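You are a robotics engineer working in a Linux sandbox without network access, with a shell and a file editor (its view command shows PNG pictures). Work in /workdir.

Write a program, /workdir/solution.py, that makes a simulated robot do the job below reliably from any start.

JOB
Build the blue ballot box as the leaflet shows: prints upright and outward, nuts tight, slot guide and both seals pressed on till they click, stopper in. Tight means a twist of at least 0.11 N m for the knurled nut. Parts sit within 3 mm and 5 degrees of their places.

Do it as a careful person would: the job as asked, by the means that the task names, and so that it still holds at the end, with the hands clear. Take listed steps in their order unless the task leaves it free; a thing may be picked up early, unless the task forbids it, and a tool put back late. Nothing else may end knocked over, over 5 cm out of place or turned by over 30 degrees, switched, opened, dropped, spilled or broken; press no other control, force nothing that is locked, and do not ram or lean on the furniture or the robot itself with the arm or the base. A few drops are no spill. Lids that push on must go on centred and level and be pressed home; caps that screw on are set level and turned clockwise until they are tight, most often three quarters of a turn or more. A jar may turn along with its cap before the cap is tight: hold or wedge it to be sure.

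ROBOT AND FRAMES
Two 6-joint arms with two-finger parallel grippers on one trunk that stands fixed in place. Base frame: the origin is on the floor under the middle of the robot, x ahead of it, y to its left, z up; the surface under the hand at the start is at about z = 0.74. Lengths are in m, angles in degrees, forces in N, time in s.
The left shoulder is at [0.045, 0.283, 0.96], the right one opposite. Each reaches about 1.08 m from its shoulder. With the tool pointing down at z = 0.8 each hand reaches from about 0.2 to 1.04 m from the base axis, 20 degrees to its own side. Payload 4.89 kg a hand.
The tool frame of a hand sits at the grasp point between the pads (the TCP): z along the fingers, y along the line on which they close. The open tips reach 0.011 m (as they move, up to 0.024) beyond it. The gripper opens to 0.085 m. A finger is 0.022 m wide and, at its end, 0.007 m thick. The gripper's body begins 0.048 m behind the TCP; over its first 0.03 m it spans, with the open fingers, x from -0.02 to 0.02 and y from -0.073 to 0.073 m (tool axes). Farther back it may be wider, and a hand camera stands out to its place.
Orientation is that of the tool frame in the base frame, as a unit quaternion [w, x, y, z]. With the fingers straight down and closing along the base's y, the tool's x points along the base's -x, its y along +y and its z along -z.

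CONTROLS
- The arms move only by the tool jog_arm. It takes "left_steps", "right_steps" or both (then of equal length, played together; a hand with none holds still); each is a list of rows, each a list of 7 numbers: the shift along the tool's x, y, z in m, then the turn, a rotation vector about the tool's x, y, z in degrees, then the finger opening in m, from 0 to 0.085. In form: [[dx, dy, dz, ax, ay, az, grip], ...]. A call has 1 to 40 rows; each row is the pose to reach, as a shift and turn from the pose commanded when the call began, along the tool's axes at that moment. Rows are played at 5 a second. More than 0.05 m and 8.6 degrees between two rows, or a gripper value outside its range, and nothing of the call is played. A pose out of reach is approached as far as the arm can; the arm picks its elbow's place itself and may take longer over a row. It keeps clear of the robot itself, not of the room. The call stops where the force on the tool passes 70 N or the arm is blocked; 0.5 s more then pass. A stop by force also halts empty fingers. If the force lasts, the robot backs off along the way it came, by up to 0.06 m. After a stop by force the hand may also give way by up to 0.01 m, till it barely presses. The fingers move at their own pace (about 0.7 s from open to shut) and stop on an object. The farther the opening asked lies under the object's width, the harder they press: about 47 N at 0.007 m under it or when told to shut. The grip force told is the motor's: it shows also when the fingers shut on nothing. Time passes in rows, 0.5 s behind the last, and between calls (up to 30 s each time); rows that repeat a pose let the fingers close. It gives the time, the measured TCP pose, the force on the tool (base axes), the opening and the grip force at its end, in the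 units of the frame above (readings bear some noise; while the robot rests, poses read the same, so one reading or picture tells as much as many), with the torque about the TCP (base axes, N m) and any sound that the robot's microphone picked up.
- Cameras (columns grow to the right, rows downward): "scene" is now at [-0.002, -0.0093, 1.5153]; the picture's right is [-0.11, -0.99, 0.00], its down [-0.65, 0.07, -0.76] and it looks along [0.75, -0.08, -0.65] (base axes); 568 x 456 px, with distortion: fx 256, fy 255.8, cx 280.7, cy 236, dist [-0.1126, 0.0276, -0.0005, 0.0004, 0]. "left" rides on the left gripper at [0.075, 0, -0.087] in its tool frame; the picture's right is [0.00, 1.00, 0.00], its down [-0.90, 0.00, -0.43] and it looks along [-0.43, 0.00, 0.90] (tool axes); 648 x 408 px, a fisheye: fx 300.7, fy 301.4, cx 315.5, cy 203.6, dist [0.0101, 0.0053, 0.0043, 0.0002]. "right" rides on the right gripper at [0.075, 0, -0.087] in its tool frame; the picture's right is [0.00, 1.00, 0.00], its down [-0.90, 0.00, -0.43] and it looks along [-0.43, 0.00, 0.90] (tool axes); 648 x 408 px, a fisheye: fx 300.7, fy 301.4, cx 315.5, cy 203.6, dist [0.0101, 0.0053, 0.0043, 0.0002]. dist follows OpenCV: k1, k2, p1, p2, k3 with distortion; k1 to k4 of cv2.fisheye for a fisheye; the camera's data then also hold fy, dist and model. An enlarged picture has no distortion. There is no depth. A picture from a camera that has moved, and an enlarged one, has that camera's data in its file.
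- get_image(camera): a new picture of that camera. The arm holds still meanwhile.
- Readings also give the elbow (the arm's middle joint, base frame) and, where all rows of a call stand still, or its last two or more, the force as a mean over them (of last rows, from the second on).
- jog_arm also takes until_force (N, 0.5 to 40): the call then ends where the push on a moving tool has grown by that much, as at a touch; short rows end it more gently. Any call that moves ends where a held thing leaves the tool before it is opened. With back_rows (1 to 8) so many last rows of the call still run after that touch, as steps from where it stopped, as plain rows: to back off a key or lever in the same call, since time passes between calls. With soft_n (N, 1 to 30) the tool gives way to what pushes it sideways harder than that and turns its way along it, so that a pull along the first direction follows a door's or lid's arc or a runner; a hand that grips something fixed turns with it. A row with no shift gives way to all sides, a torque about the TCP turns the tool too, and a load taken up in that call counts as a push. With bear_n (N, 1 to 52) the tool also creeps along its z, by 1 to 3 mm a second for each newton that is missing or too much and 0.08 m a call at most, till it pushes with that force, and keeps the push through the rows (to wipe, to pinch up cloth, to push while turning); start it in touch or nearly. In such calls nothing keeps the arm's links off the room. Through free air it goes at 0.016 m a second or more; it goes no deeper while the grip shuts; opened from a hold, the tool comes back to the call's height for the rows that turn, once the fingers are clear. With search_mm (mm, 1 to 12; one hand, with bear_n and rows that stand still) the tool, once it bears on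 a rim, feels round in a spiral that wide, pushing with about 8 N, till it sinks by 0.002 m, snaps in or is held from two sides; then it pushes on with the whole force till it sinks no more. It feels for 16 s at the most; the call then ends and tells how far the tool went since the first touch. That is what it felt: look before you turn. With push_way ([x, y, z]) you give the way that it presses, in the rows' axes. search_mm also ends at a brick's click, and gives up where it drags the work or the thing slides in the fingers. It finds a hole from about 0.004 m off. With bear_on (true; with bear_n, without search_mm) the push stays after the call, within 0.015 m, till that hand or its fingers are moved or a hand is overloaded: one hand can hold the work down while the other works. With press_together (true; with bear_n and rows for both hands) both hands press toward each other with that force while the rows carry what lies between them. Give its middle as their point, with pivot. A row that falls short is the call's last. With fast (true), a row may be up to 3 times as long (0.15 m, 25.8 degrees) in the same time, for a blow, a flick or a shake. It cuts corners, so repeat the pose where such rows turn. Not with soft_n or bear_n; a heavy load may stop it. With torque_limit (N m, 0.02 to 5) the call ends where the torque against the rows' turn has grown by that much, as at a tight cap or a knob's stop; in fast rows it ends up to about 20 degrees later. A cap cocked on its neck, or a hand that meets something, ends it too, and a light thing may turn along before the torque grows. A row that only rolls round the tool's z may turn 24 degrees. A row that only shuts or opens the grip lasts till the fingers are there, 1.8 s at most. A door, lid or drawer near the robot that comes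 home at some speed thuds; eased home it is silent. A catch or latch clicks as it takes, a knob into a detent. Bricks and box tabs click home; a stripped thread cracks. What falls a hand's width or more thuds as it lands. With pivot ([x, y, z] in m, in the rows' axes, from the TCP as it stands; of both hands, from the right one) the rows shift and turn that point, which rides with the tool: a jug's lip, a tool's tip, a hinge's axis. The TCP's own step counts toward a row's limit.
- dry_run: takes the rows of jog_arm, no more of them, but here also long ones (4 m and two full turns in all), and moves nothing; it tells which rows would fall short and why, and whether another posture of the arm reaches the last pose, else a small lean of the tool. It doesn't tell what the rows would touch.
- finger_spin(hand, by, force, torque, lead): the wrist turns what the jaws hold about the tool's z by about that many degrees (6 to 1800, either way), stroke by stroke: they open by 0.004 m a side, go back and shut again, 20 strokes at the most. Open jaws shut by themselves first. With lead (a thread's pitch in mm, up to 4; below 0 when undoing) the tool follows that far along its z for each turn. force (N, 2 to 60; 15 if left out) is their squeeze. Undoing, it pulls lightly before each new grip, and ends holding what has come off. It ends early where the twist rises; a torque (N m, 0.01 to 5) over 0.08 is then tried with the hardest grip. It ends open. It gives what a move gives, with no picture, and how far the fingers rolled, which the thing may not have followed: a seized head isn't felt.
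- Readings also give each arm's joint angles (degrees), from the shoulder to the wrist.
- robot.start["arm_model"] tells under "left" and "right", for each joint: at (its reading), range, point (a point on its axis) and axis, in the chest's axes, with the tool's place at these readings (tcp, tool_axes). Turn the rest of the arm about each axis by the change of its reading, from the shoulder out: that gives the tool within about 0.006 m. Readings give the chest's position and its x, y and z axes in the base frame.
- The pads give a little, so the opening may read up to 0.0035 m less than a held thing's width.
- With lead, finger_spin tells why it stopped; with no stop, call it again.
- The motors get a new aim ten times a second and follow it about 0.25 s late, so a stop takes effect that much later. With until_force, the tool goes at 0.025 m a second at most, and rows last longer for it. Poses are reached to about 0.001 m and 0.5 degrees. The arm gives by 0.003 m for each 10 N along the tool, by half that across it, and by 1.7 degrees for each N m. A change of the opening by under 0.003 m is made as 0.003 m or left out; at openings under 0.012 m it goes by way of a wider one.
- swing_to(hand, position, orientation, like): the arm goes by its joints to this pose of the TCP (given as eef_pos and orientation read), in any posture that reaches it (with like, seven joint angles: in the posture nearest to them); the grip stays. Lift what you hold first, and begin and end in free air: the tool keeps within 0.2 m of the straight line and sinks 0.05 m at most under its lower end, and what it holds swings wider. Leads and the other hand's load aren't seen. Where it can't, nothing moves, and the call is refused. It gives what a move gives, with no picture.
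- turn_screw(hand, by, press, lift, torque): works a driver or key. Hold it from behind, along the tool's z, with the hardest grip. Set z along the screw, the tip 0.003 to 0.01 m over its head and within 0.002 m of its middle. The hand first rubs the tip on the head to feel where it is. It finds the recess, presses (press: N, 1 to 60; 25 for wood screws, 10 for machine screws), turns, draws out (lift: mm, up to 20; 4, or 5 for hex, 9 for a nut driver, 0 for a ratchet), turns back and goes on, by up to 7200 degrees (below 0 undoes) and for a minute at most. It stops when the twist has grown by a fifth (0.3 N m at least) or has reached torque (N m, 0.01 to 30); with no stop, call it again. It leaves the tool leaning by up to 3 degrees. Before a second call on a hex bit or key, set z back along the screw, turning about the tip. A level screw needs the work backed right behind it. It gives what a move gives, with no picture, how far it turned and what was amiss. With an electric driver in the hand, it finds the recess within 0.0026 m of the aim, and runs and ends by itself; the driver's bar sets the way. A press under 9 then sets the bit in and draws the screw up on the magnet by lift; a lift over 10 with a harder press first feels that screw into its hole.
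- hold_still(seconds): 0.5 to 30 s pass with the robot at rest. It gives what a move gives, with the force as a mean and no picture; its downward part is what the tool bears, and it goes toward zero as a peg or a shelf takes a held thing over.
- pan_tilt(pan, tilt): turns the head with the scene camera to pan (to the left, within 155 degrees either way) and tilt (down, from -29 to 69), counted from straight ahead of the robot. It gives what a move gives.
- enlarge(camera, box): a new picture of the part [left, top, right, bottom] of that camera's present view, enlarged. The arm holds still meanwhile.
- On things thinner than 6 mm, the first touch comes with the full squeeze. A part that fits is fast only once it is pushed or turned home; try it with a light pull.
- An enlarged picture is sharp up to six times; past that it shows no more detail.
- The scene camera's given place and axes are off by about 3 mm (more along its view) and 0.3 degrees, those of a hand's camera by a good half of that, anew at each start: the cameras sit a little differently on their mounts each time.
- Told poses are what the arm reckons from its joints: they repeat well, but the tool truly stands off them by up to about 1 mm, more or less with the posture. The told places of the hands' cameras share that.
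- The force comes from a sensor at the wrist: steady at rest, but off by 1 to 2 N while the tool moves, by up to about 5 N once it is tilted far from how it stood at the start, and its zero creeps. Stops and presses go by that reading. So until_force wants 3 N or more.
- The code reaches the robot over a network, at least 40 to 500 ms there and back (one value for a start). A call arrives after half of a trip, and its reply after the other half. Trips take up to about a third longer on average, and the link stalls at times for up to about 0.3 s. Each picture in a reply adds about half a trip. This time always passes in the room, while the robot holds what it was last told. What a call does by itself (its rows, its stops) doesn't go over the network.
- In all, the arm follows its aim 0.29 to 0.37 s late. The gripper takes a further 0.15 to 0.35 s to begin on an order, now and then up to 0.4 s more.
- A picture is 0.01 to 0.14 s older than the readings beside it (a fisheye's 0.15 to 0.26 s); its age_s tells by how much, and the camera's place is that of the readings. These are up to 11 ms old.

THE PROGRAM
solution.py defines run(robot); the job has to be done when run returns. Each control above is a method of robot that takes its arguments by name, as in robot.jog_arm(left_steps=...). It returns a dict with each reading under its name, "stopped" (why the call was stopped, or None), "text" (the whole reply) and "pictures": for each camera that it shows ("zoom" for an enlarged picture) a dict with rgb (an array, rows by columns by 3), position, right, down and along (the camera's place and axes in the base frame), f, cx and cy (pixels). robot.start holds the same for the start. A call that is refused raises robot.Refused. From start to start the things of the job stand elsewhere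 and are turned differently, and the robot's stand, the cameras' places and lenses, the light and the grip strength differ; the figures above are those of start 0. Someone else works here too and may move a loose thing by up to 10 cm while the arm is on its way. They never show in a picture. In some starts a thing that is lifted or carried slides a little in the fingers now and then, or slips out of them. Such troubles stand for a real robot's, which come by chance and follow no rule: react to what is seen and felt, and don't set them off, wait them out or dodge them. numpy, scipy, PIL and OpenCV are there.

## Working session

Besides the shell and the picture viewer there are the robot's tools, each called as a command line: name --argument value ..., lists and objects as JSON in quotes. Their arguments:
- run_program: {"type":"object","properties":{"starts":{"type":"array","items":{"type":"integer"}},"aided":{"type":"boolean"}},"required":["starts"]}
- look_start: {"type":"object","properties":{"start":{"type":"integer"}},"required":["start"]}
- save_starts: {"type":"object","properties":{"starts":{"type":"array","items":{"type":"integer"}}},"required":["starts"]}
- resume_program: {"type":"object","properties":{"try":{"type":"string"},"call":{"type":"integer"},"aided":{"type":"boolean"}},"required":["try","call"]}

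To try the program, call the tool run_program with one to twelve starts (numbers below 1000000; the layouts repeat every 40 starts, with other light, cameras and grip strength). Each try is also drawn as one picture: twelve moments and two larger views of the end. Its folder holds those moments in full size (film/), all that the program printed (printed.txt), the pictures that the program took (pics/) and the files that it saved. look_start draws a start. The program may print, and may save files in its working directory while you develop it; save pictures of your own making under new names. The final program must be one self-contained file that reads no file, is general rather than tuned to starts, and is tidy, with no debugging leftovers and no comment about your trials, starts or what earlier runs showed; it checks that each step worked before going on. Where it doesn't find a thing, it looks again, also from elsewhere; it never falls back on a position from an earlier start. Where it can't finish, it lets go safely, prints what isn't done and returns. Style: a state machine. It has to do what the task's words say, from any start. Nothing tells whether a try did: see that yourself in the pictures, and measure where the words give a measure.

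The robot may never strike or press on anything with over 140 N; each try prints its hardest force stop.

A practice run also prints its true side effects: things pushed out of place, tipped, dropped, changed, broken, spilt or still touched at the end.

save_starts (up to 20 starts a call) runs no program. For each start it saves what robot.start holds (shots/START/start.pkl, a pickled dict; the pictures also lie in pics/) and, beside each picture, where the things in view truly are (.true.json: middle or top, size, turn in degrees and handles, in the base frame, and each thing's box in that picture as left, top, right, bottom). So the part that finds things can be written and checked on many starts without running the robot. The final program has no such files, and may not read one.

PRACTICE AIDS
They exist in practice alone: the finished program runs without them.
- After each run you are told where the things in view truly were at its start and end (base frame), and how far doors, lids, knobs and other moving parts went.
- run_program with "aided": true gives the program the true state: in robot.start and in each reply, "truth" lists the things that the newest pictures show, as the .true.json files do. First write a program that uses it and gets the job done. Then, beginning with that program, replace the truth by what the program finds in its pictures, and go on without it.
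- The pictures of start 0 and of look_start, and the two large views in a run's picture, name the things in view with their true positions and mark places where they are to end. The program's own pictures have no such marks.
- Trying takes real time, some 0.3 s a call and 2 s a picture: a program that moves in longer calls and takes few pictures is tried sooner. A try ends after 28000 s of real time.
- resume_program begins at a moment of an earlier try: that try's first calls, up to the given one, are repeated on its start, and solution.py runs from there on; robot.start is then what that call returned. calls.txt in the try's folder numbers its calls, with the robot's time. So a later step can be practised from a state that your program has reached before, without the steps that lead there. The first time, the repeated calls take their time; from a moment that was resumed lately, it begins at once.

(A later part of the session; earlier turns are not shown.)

View /workdir/runs/003_start0/film.png

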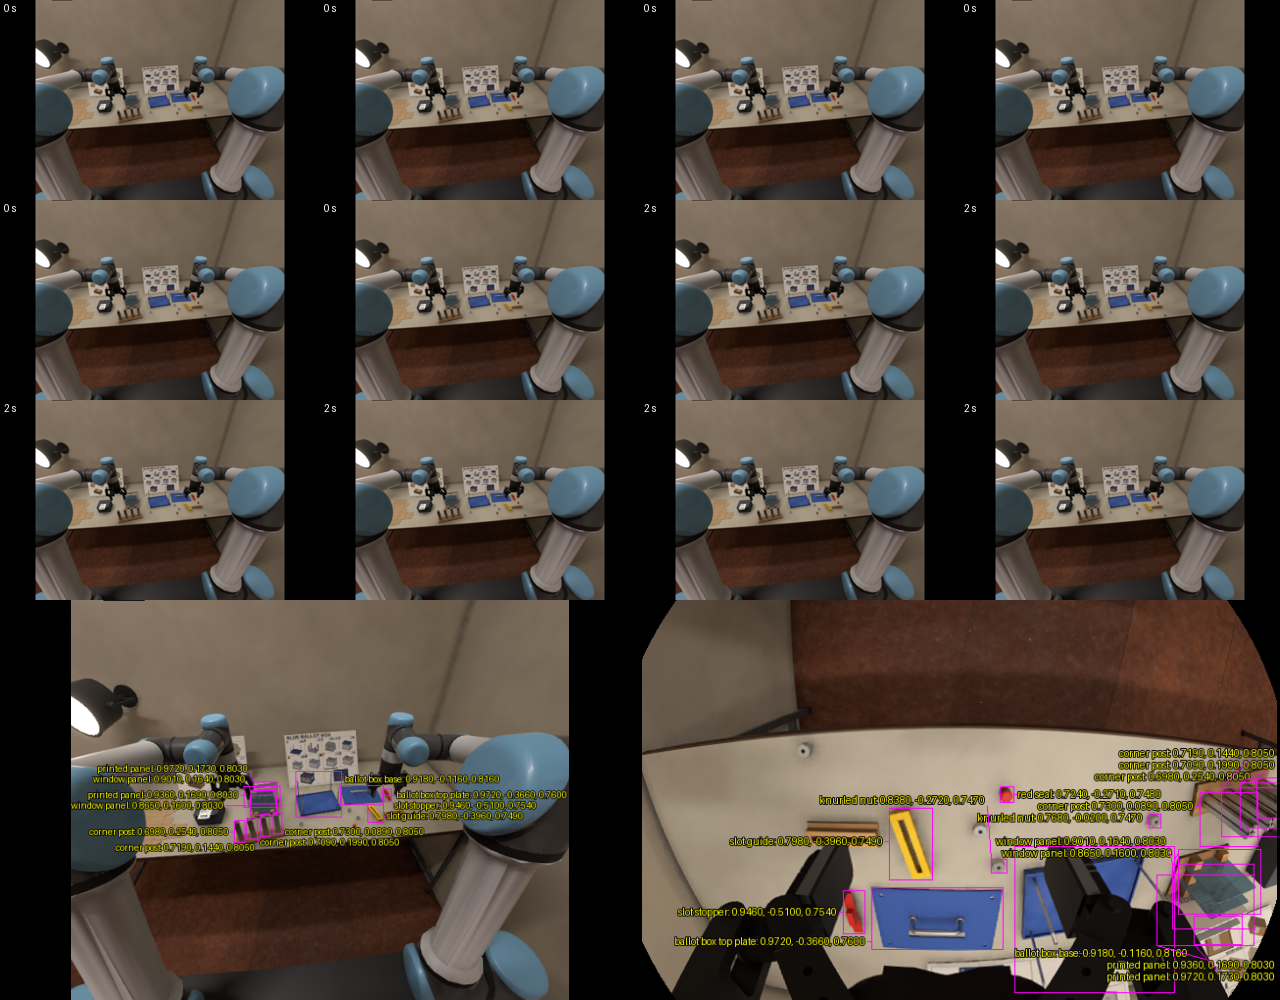

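View /workdir/runs/003_start0/pics/001_zoom.png

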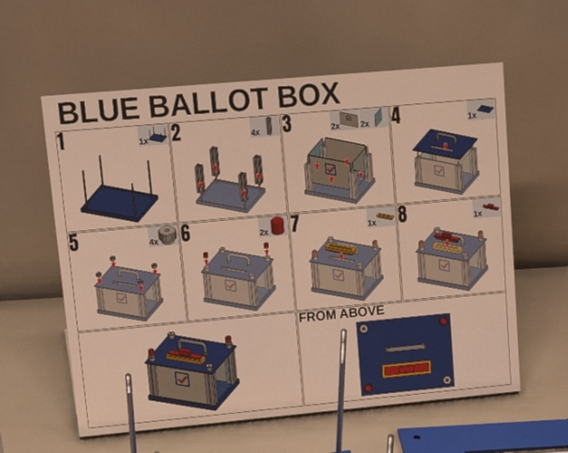

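View /workdir/runs/003_start0/pics/002_zoom.png

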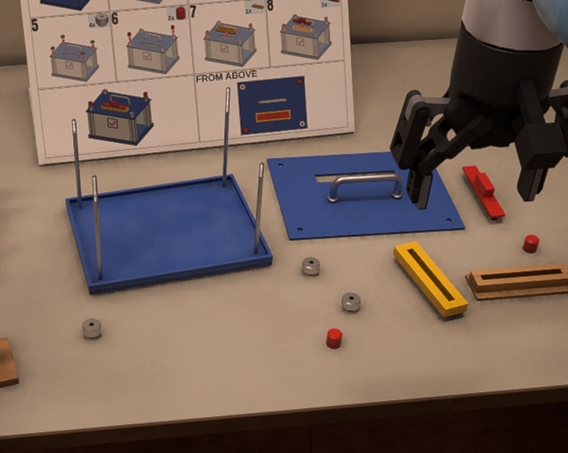

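View /workdir/runs/003_start0/pics/003_zoom.png

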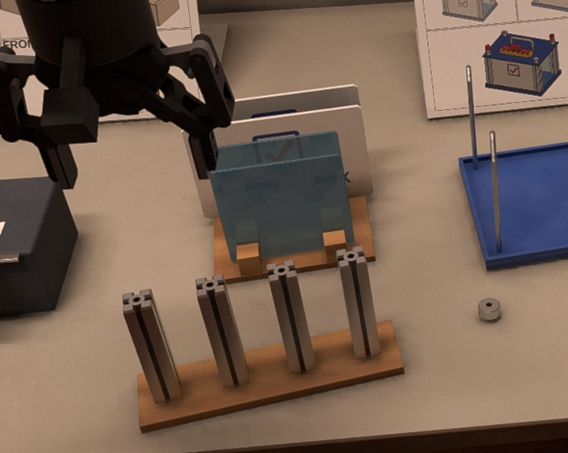

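View /workdir/runs/003_start0/pics/004_zoom.png

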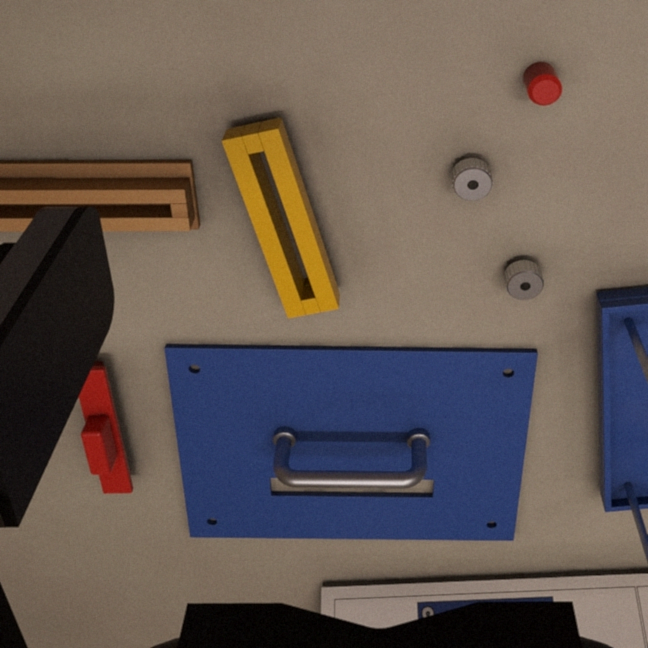

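View /workdir/runs/003_start0/pics/005_zoom.png

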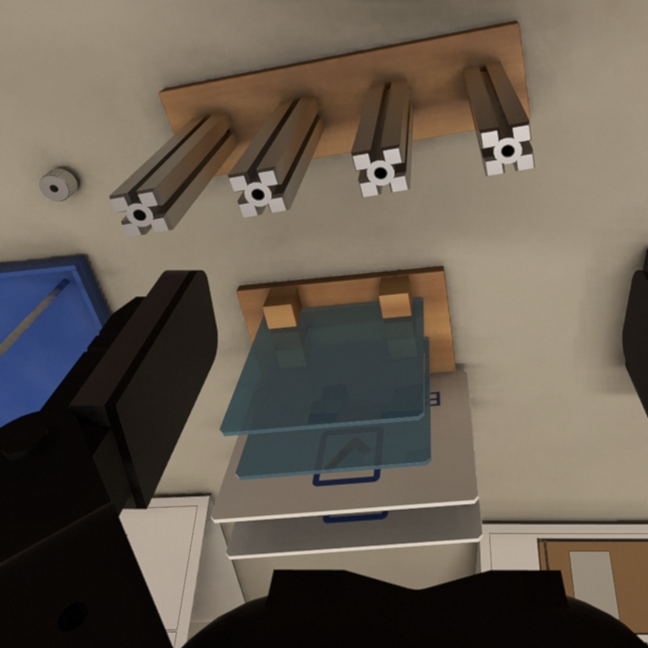

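```bash
cd /workdir; mkdir -p tmp; python3 - <<'EOF'
import cv2, numpy as np
for k in range(4):
    ims=[]
    for s in range(k*10,k*10+10):
        im=cv2.imread(f'shots/{s}/pics/000_scene.png')
        h,w=im.shape[:2]
        c=im[110:330,70:500]
        c=cv2.resize(c,None,fx=1.7,fy=1.7,interpolation=cv2.INTER_CUBIC)
        cv2.putText(c,str(s)+f' {w}x{h}',(5,25),0,0.8,(0,255,0),2)
        ims.append(c)
    cv2.imwrite(f'tmp/m{k}.png',np.vstack([np.hstack(ims[i:i+2]) for i in range(0,10,2)]))
EOF
python3 - <<'EOF'
import json,glob,pickle,numpy as np
for s in range(40):
    th={}
    for c in ['scene','left','right']:
        for t in json.load(open(f'/workdir/shots/{s}/pics/000_{c}.true.json'))['things']:
            k=(t['name'],tuple(t['centre']))
            if k not in th: th[k]=t
    d=pickle.load(open(f'/workdir/shots/{s}/start.pkl','rb'))
    T=list(th.values())
    g=lambda n:[(t['centre'][0],t['centre'][1],int(t['yaw'])) for t in T if t['name']==n]
    print(s,'z0',T[0]['foot_top_z'][0],'base',g('ballot box base'),'top',g('ballot box top plate'),'post',g('corner post')[::3],'win',g('window panel')[:1],'pr',g('printed panel'), 'L',d['left_eef_pos'],'R',d['right_eef_pos'],d['chest position'])
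EOF
```

```text
0 z0 0.74 base [(0.918, -0.116, -83)] top [(0.972, -0.366, 89)] post [(0.698, 0.254, -79), (0.73, 0.089, -79)] win [(0.865, 0.16, -83)] pr [(0.936, 0.169, -83), (0.972, 0.173, -83)] L [0.6767, 0.2169, 1.0066] R [0.6429, -0.3424, 0.9984] [0.0001, -0.0001, 0.96]
1 z0 0.74 base [(0.878, -0.181, 65)] top [(0.977, -0.486, -75)] post [(0.723, 0.221, -81), (0.749, 0.055, -81)] win [(0.846, 0.06, -91)] pr [(0.918, 0.059, -91), (0.954, 0.058, -91)] L [0.544, 0.1355, 1.0637] R [0.5774, -0.3628, 1.0328] [0.0001, -0.0002, 0.96]
2 z0 0.74 base [(0.875, -0.224, 118)] top [(1.032, -0.585, -99)] post [(0.767, 0.155, -94), (0.757, -0.012, -94)] win [(0.839, 0.068, -89)] pr [(0.911, 0.069, -89), (0.947, 0.07, -89)] L [0.4227, 0.5362, 1.0259] R [0.5084, -0.3925, 1.0139] [0.0001, -0.0, 0.9599]
3 z0 0.74 base [(0.787, -0.103, 21)] top [(0.877, -0.408, -90)] post [(0.701, 0.232, -108), (0.648, 0.073, -108)] win [(0.827, 0.175, -84)] pr [(0.898, 0.183, -84), (0.934, 0.187, -84)] L [0.5899, 0.1759, 1.032] R [0.5448, -0.323, 1.0505] [0.0, -0.0001, 0.9599]
4 z0 0.74 base [(0.873, -0.125, -82)] top [(0.991, -0.499, 112)] post [(0.692, 0.156, -97), (0.672, -0.011, -97)] win [(0.789, 0.163, -109)] pr [(0.857, 0.14, -109), (0.891, 0.128, -109)] L [0.5464, 0.1257, 1.085] R [0.6245, -0.4539, 1.078] [0.0002, -0.0, 0.96]
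5 z0 0.74 base [(0.803, -0.182, -90)] top [(0.929, -0.561, 91)] post [(0.646, 0.18, -78), (0.68, 0.016, -78)] win [(0.813, 0.032, -65)] pr [(0.879, 0.063, -65), (0.911, 0.078, -65)] L [0.5966, 0.1713, 1.0187] R [0.6958, -0.3581, 1.0202] [0.0, -0.0001, 0.9599]
6 z0 0.74 base [(0.825, -0.132, 90)] top [(0.936, -0.393, -165)] post [(0.725, 0.266, -107), (0.677, 0.105, -107)] win [(0.838, 0.116, -66)] pr [(0.903, 0.146, -66), (0.936, 0.161, -66)] L [0.5211, 0.2072, 1.0162] R [0.693, -0.3349, 1.0572] [-0.0001, -0.0001, 0.9598]
7 z0 0.74 base [(0.893, -0.092, -85)] top [(0.955, -0.407, 1)] post [(0.696, 0.172, -92), (0.69, 0.004, -92)] win [(0.811, 0.149, -75)] pr [(0.88, 0.168, -75), (0.915, 0.178, -75)] L [0.5876, 0.1725, 1.031] R [0.6849, -0.3454, 1.0026] [0.0001, -0.0, 0.96]
8 z0 0.74 base [(0.784, -0.139, -96)] top [(0.932, -0.428, -96)] post [(0.683, 0.232, -89), (0.685, 0.064, -89)] win [(0.809, 0.08, -91)] pr [(0.881, 0.078, -91), (0.917, 0.077, -91)] L [0.548, 0.1185, 1.0898] R [0.5937, -0.3111, 1.0045] [-0.0, -0.0001, 0.9599]
9 z0 0.74 base [(0.817, -0.13, 74)] top [(0.932, -0.395, -102)] post [(0.657, 0.221, -92), (0.652, 0.053, -92)] win [(0.774, 0.12, -91)] pr [(0.846, 0.119, -91), (0.882, 0.118, -91)] L [0.5449, 0.1307, 1.0568] R [0.5123, -0.3807, 0.9833] [0.0001, -0.0, 0.9602]
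10 z0 0.74 base [(0.809, -0.184, -60)] top [(0.879, -0.529, 93)] post [(0.713, 0.176, -93), (0.703, 0.008, -93)] win [(0.824, 0.079, -99)] pr [(0.895, 0.068, -99), (0.931, 0.062, -99)] L [0.5469, 0.123, 1.0854] R [0.6006, -0.4817, 0.9946] [-0.0003, 0.0001, 0.9601]
11 z0 0.74 base [(0.829, -0.257, 85)] top [(0.932, -0.644, 98)] post [(0.69, 0.119, -95), (0.677, -0.048, -95)] win [(0.806, 0.034, -117)] pr [(0.871, 0.001, -117), (0.903, -0.015, -117)] L [0.5588, 0.0377, 1.022] R [0.506, -0.3781, 1.0475] [0.0001, -0.0001, 0.96]
12 z0 0.74 base [(0.704, -0.166, -96)] top [(0.93, -0.482, -106)] post [(0.67, 0.192, -91), (0.668, 0.024, -91)] win [(0.791, 0.062, -63)] pr [(0.855, 0.094, -63), (0.887, 0.11, -63)] L [0.6687, 0.1944, 1.0196] R [0.6549, -0.3667, 1.0811] [0.0001, 0.0001, 0.9599]
13 z0 0.74 base [(0.838, -0.249, -178)] top [(0.926, -0.574, -96)] post [(0.707, 0.08, -89), (0.709, -0.088, -89)] win [(0.832, -0.038, -76)] pr [(0.902, -0.02, -76), (0.937, -0.011, -76)] L [0.5604, -0.0068, 1.0735] R [0.6045, -0.5189, 1.0461] [0.0001, 0.0, 0.96]
14 z0 0.74 base [(0.819, -0.163, -88)] top [(0.885, -0.402, -96)] post [(0.65, 0.226, -67), (0.715, 0.071, -67)] win [(0.832, 0.117, -55)] pr [(0.891, 0.158, -55), (0.921, 0.179, -55)] L [0.6587, 0.274, 1.003] R [0.6565, -0.2715, 1.0577] [0.0, 0.0, 0.96]
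15 z0 0.74 base [(0.834, -0.135, 110)] top [(0.88, -0.386, -92)] post [(0.653, 0.208, -84), (0.669, 0.041, -84)] win [(0.829, 0.127, -87)] pr [(0.901, 0.131, -87), (0.937, 0.133, -87)] L [0.627, 0.2585, 1.0362] R [0.5892, -0.2658, 1.0825] [-0.0, -0.0001, 0.9601]
16 z0 0.74 base [(0.872, -0.18, -101)] top [(0.991, -0.476, 113)] post [(0.642, 0.062, -76), (0.683, -0.101, -76)] win [(0.809, 0.041, -64)] pr [(0.874, 0.073, -64), (0.906, 0.089, -64)] L [0.6161, 0.1048, 0.9969] R [0.5001, -0.388, 1.0593] [0.0, -0.0001, 0.9601]
17 z0 0.74 base [(0.787, -0.168, -93)] top [(0.9, -0.404, -87)] post [(0.71, 0.19, -95), (0.696, 0.023, -95)] win [(0.782, 0.054, -92)] pr [(0.854, 0.052, -92), (0.89, 0.051, -92)] L [0.5577, 0.0549, 1.067] R [0.5175, -0.369, 1.0454] [0.0001, -0.0, 0.9602]
18 z0 0.74 base [(0.852, -0.137, -34)] top [(0.94, -0.398, -85)] post [(0.645, 0.109, -81), (0.671, -0.057, -81)] win [(0.812, 0.133, -87)] pr [(0.884, 0.138, -87), (0.92, 0.14, -87)] L [0.6172, 0.1288, 1.0701] R [0.4946, -0.3668, 0.9917] [0.0001, -0.0, 0.9601]
19 z0 0.74 base [(0.813, -0.142, -92)] top [(0.861, -0.395, -93)] post [(0.72, 0.245, -94), (0.708, 0.077, -94)] win [(0.827, 0.14, -62)] pr [(0.891, 0.173, -62), (0.923, 0.19, -62)] L [0.6141, 0.2309, 1.0058] R [0.6977, -0.4058, 1.0402] [0.0001, -0.0002, 0.9601]
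20 z0 0.74 base [(0.805, -0.098, 175)] top [(0.893, -0.364, -78)] post [(0.718, 0.232, -93), (0.709, 0.064, -93)] win [(0.841, 0.112, -90)] pr [(0.913, 0.112, -90), (0.949, 0.112, -90)] L [0.5384, 0.1562, 0.9962] R [0.6435, -0.4755, 1.0456] [-0.0001, -0.0001, 0.9601]
21 z0 0.74 base [(0.832, -0.145, -79)] top [(0.878, -0.41, -102)] post [(0.737, 0.263, -98), (0.714, 0.097, -98)] win [(0.825, 0.153, -83)] pr [(0.897, 0.161, -83), (0.932, 0.166, -83)] L [0.4106, 0.5653, 1.0935] R [0.6969, -0.3738, 1.0556] [-0.0, -0.0001, 0.9602]
22 z0 0.74 base [(0.783, -0.104, -97)] top [(0.915, -0.411, -96)] post [(0.651, 0.242, -82), (0.674, 0.075, -82)] win [(0.797, 0.122, -85)] pr [(0.868, 0.128, -85), (0.904, 0.131, -85)] L [0.5488, 0.1155, 1.0111] R [0.629, -0.359, 1.0664] [0.0, -0.0001, 0.96]
23 z0 0.74 base [(0.779, -0.125, 85)] top [(0.961, -0.514, -152)] post [(0.671, 0.223, -71), (0.725, 0.064, -71)] win [(0.817, 0.088, -85)] pr [(0.888, 0.094, -85), (0.924, 0.097, -85)] L [0.5571, 0.2077, 1.0396] R [0.5873, -0.3201, 1.0002] [0.0001, 0.0, 0.96]
24 z0 0.74 base [(0.856, -0.128, 88)] top [(0.868, -0.454, -90)] post [(0.678, 0.062, -77), (0.717, -0.101, -77)] win [(0.834, 0.119, -84)] pr [(0.906, 0.126, -84), (0.942, 0.13, -84)] L [0.5421, 0.1425, 1.0249] R [0.6627, -0.3336, 0.9865] [0.0001, -0.0001, 0.9601]
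25 z0 0.74 base [(0.788, -0.223, -97)] top [(0.965, -0.591, -16)] post [(0.731, 0.139, -100), (0.701, -0.026, -100)] win [(0.857, 0.019, -62)] pr [(0.92, 0.053, -62), (0.952, 0.071, -62)] L [0.5497, 0.1092, 1.0092] R [0.5398, -0.3059, 1.0156] [-0.0, 0.0002, 0.9599]
26 z0 0.74 base [(0.914, -0.117, -158)] top [(0.966, -0.373, -87)] post [(0.748, 0.234, -97), (0.728, 0.067, -97)] win [(0.866, 0.135, -80)] pr [(0.937, 0.147, -80), (0.973, 0.153, -80)] L [0.54, 0.1509, 1.0511] R [0.5544, -0.315, 0.9856] [0.0002, 0.0002, 0.9601]
27 z0 0.74 base [(0.866, -0.131, -114)] top [(1.013, -0.48, 18)] post [(0.66, 0.221, -88), (0.668, 0.054, -88)] win [(0.834, 0.19, -108)] pr [(0.903, 0.168, -108), (0.937, 0.157, -108)] L [0.6575, 0.193, 1.0375] R [0.6149, -0.3684, 1.0366] [0.0001, -0.0001, 0.96]
28 z0 0.74 base [(0.855, -0.183, 175)] top [(0.982, -0.582, -4)] post [(0.652, 0.027, -78), (0.687, -0.137, -78)] win [(0.808, 0.016, -61)] pr [(0.871, 0.051, -61), (0.902, 0.068, -61)] L [0.5573, 0.059, 1.0296] R [0.4931, -0.4525, 1.002] [-0.0, -0.0, 0.9601]
29 z0 0.74 base [(0.876, -0.065, -175)] top [(0.896, -0.447, -87)] post [(0.647, 0.221, -72), (0.697, 0.061, -72)] win [(0.834, 0.201, -111)] pr [(0.901, 0.176, -111), (0.935, 0.163, -111)] L [0.6664, 0.1544, 1.0053] R [0.4878, -0.3564, 1.0902] [-0.0, 0.0001, 0.96]
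30 z0 0.74 base [(0.854, -0.123, -12)] top [(0.908, -0.504, -98)] post [(0.668, 0.251, -91), (0.667, 0.083, -91)] win [(0.781, 0.096, -99)] pr [(0.852, 0.085, -99), (0.887, 0.079, -99)] L [0.5482, 0.1156, 1.067] R [0.6907, -0.3993, 1.0285] [0.0001, 0.0, 0.9601]
31 z0 0.74 base [(0.798, -0.182, 8)] top [(0.888, -0.479, -86)] post [(0.718, 0.172, -87), (0.726, 0.004, -87)] win [(0.827, 0.059, -71)] pr [(0.895, 0.083, -71), (0.929, 0.095, -71)] L [0.6416, 0.0812, 0.9977] R [0.5978, -0.4626, 0.9867] [-0.0, 0.0, 0.9602]
32 z0 0.74 base [(0.884, -0.182, 91)] top [(0.965, -0.516, -86)] post [(0.761, 0.164, -105), (0.717, 0.002, -105)] win [(0.86, 0.052, -86)] pr [(0.932, 0.057, -86), (0.967, 0.06, -86)] L [0.5485, 0.116, 1.0182] R [0.4895, -0.3491, 1.0852] [-0.0, 0.0001, 0.96]
33 z0 0.74 base [(0.881, -0.159, -77)] top [(0.961, -0.493, -89)] post [(0.761, 0.226, -87), (0.769, 0.058, -87)] win [(0.893, 0.122, -87)] pr [(0.965, 0.126, -87), (1.001, 0.128, -87)] L [0.6538, 0.229, 1.0693] R [0.6147, -0.3558, 1.0611] [-0.0, 0.0, 0.96]
34 z0 0.74 base [(0.785, -0.218, -94)] top [(0.872, -0.511, 90)] post [(0.652, 0.159, -88), (0.657, -0.009, -88)] win [(0.774, -0.012, -78)] pr [(0.845, 0.003, -78), (0.88, 0.01, -78)] L [0.551, 0.1015, 1.0554] R [0.5632, -0.4107, 1.0801] [-0.0, 0.0001, 0.9598]
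35 z0 0.74 base [(0.855, -0.103, -169)] top [(0.862, -0.42, 91)] post [(0.663, 0.242, -93), (0.653, 0.074, -93)] win [(0.79, 0.129, -101)] pr [(0.86, 0.115, -101), (0.896, 0.108, -101)] L [0.6401, 0.2039, 1.0186] R [0.5373, -0.3405, 0.9873] [0.0001, -0.0001, 0.96]
36 z0 0.74 base [(0.781, -0.109, -90)] top [(0.887, -0.356, -87)] post [(0.74, 0.27, -85), (0.753, 0.103, -85)] win [(0.836, 0.137, -87)] pr [(0.908, 0.14, -87), (0.944, 0.142, -87)] L [0.5518, 0.0978, 1.0798] R [0.626, -0.3341, 1.0209] [-0.0, -0.0001, 0.96]
37 z0 0.74 base [(0.868, -0.154, 49)] top [(0.903, -0.487, -81)] post [(0.686, 0.166, -95), (0.672, -0.001, -95)] win [(0.809, 0.133, -101)] pr [(0.88, 0.119, -101), (0.915, 0.112, -101)] L [0.6037, 0.2236, 1.0377] R [0.5497, -0.2553, 1.0306] [-0.0, 0.0, 0.9601]
38 z0 0.74 base [(0.833, -0.167, 176)] top [(0.9, -0.448, -86)] post [(0.641, 0.178, -83), (0.661, 0.011, -83)] win [(0.791, 0.087, -63)] pr [(0.855, 0.12, -63), (0.887, 0.136, -63)] L [0.6268, 0.0891, 1.0369] R [0.6176, -0.5079, 1.0598] [-0.0, -0.0, 0.9599]
39 z0 0.74 base [(0.85, -0.045, 1)] top [(0.865, -0.434, 93)] post [(0.68, 0.27, -92), (0.674, 0.102, -92)] win [(0.813, 0.183, -113)] pr [(0.879, 0.156, -113), (0.913, 0.142, -113)] L [0.6209, 0.1811, 1.061] R [0.5825, -0.3085, 1.0869] [-0.0001, 0.0001, 0.96]
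```

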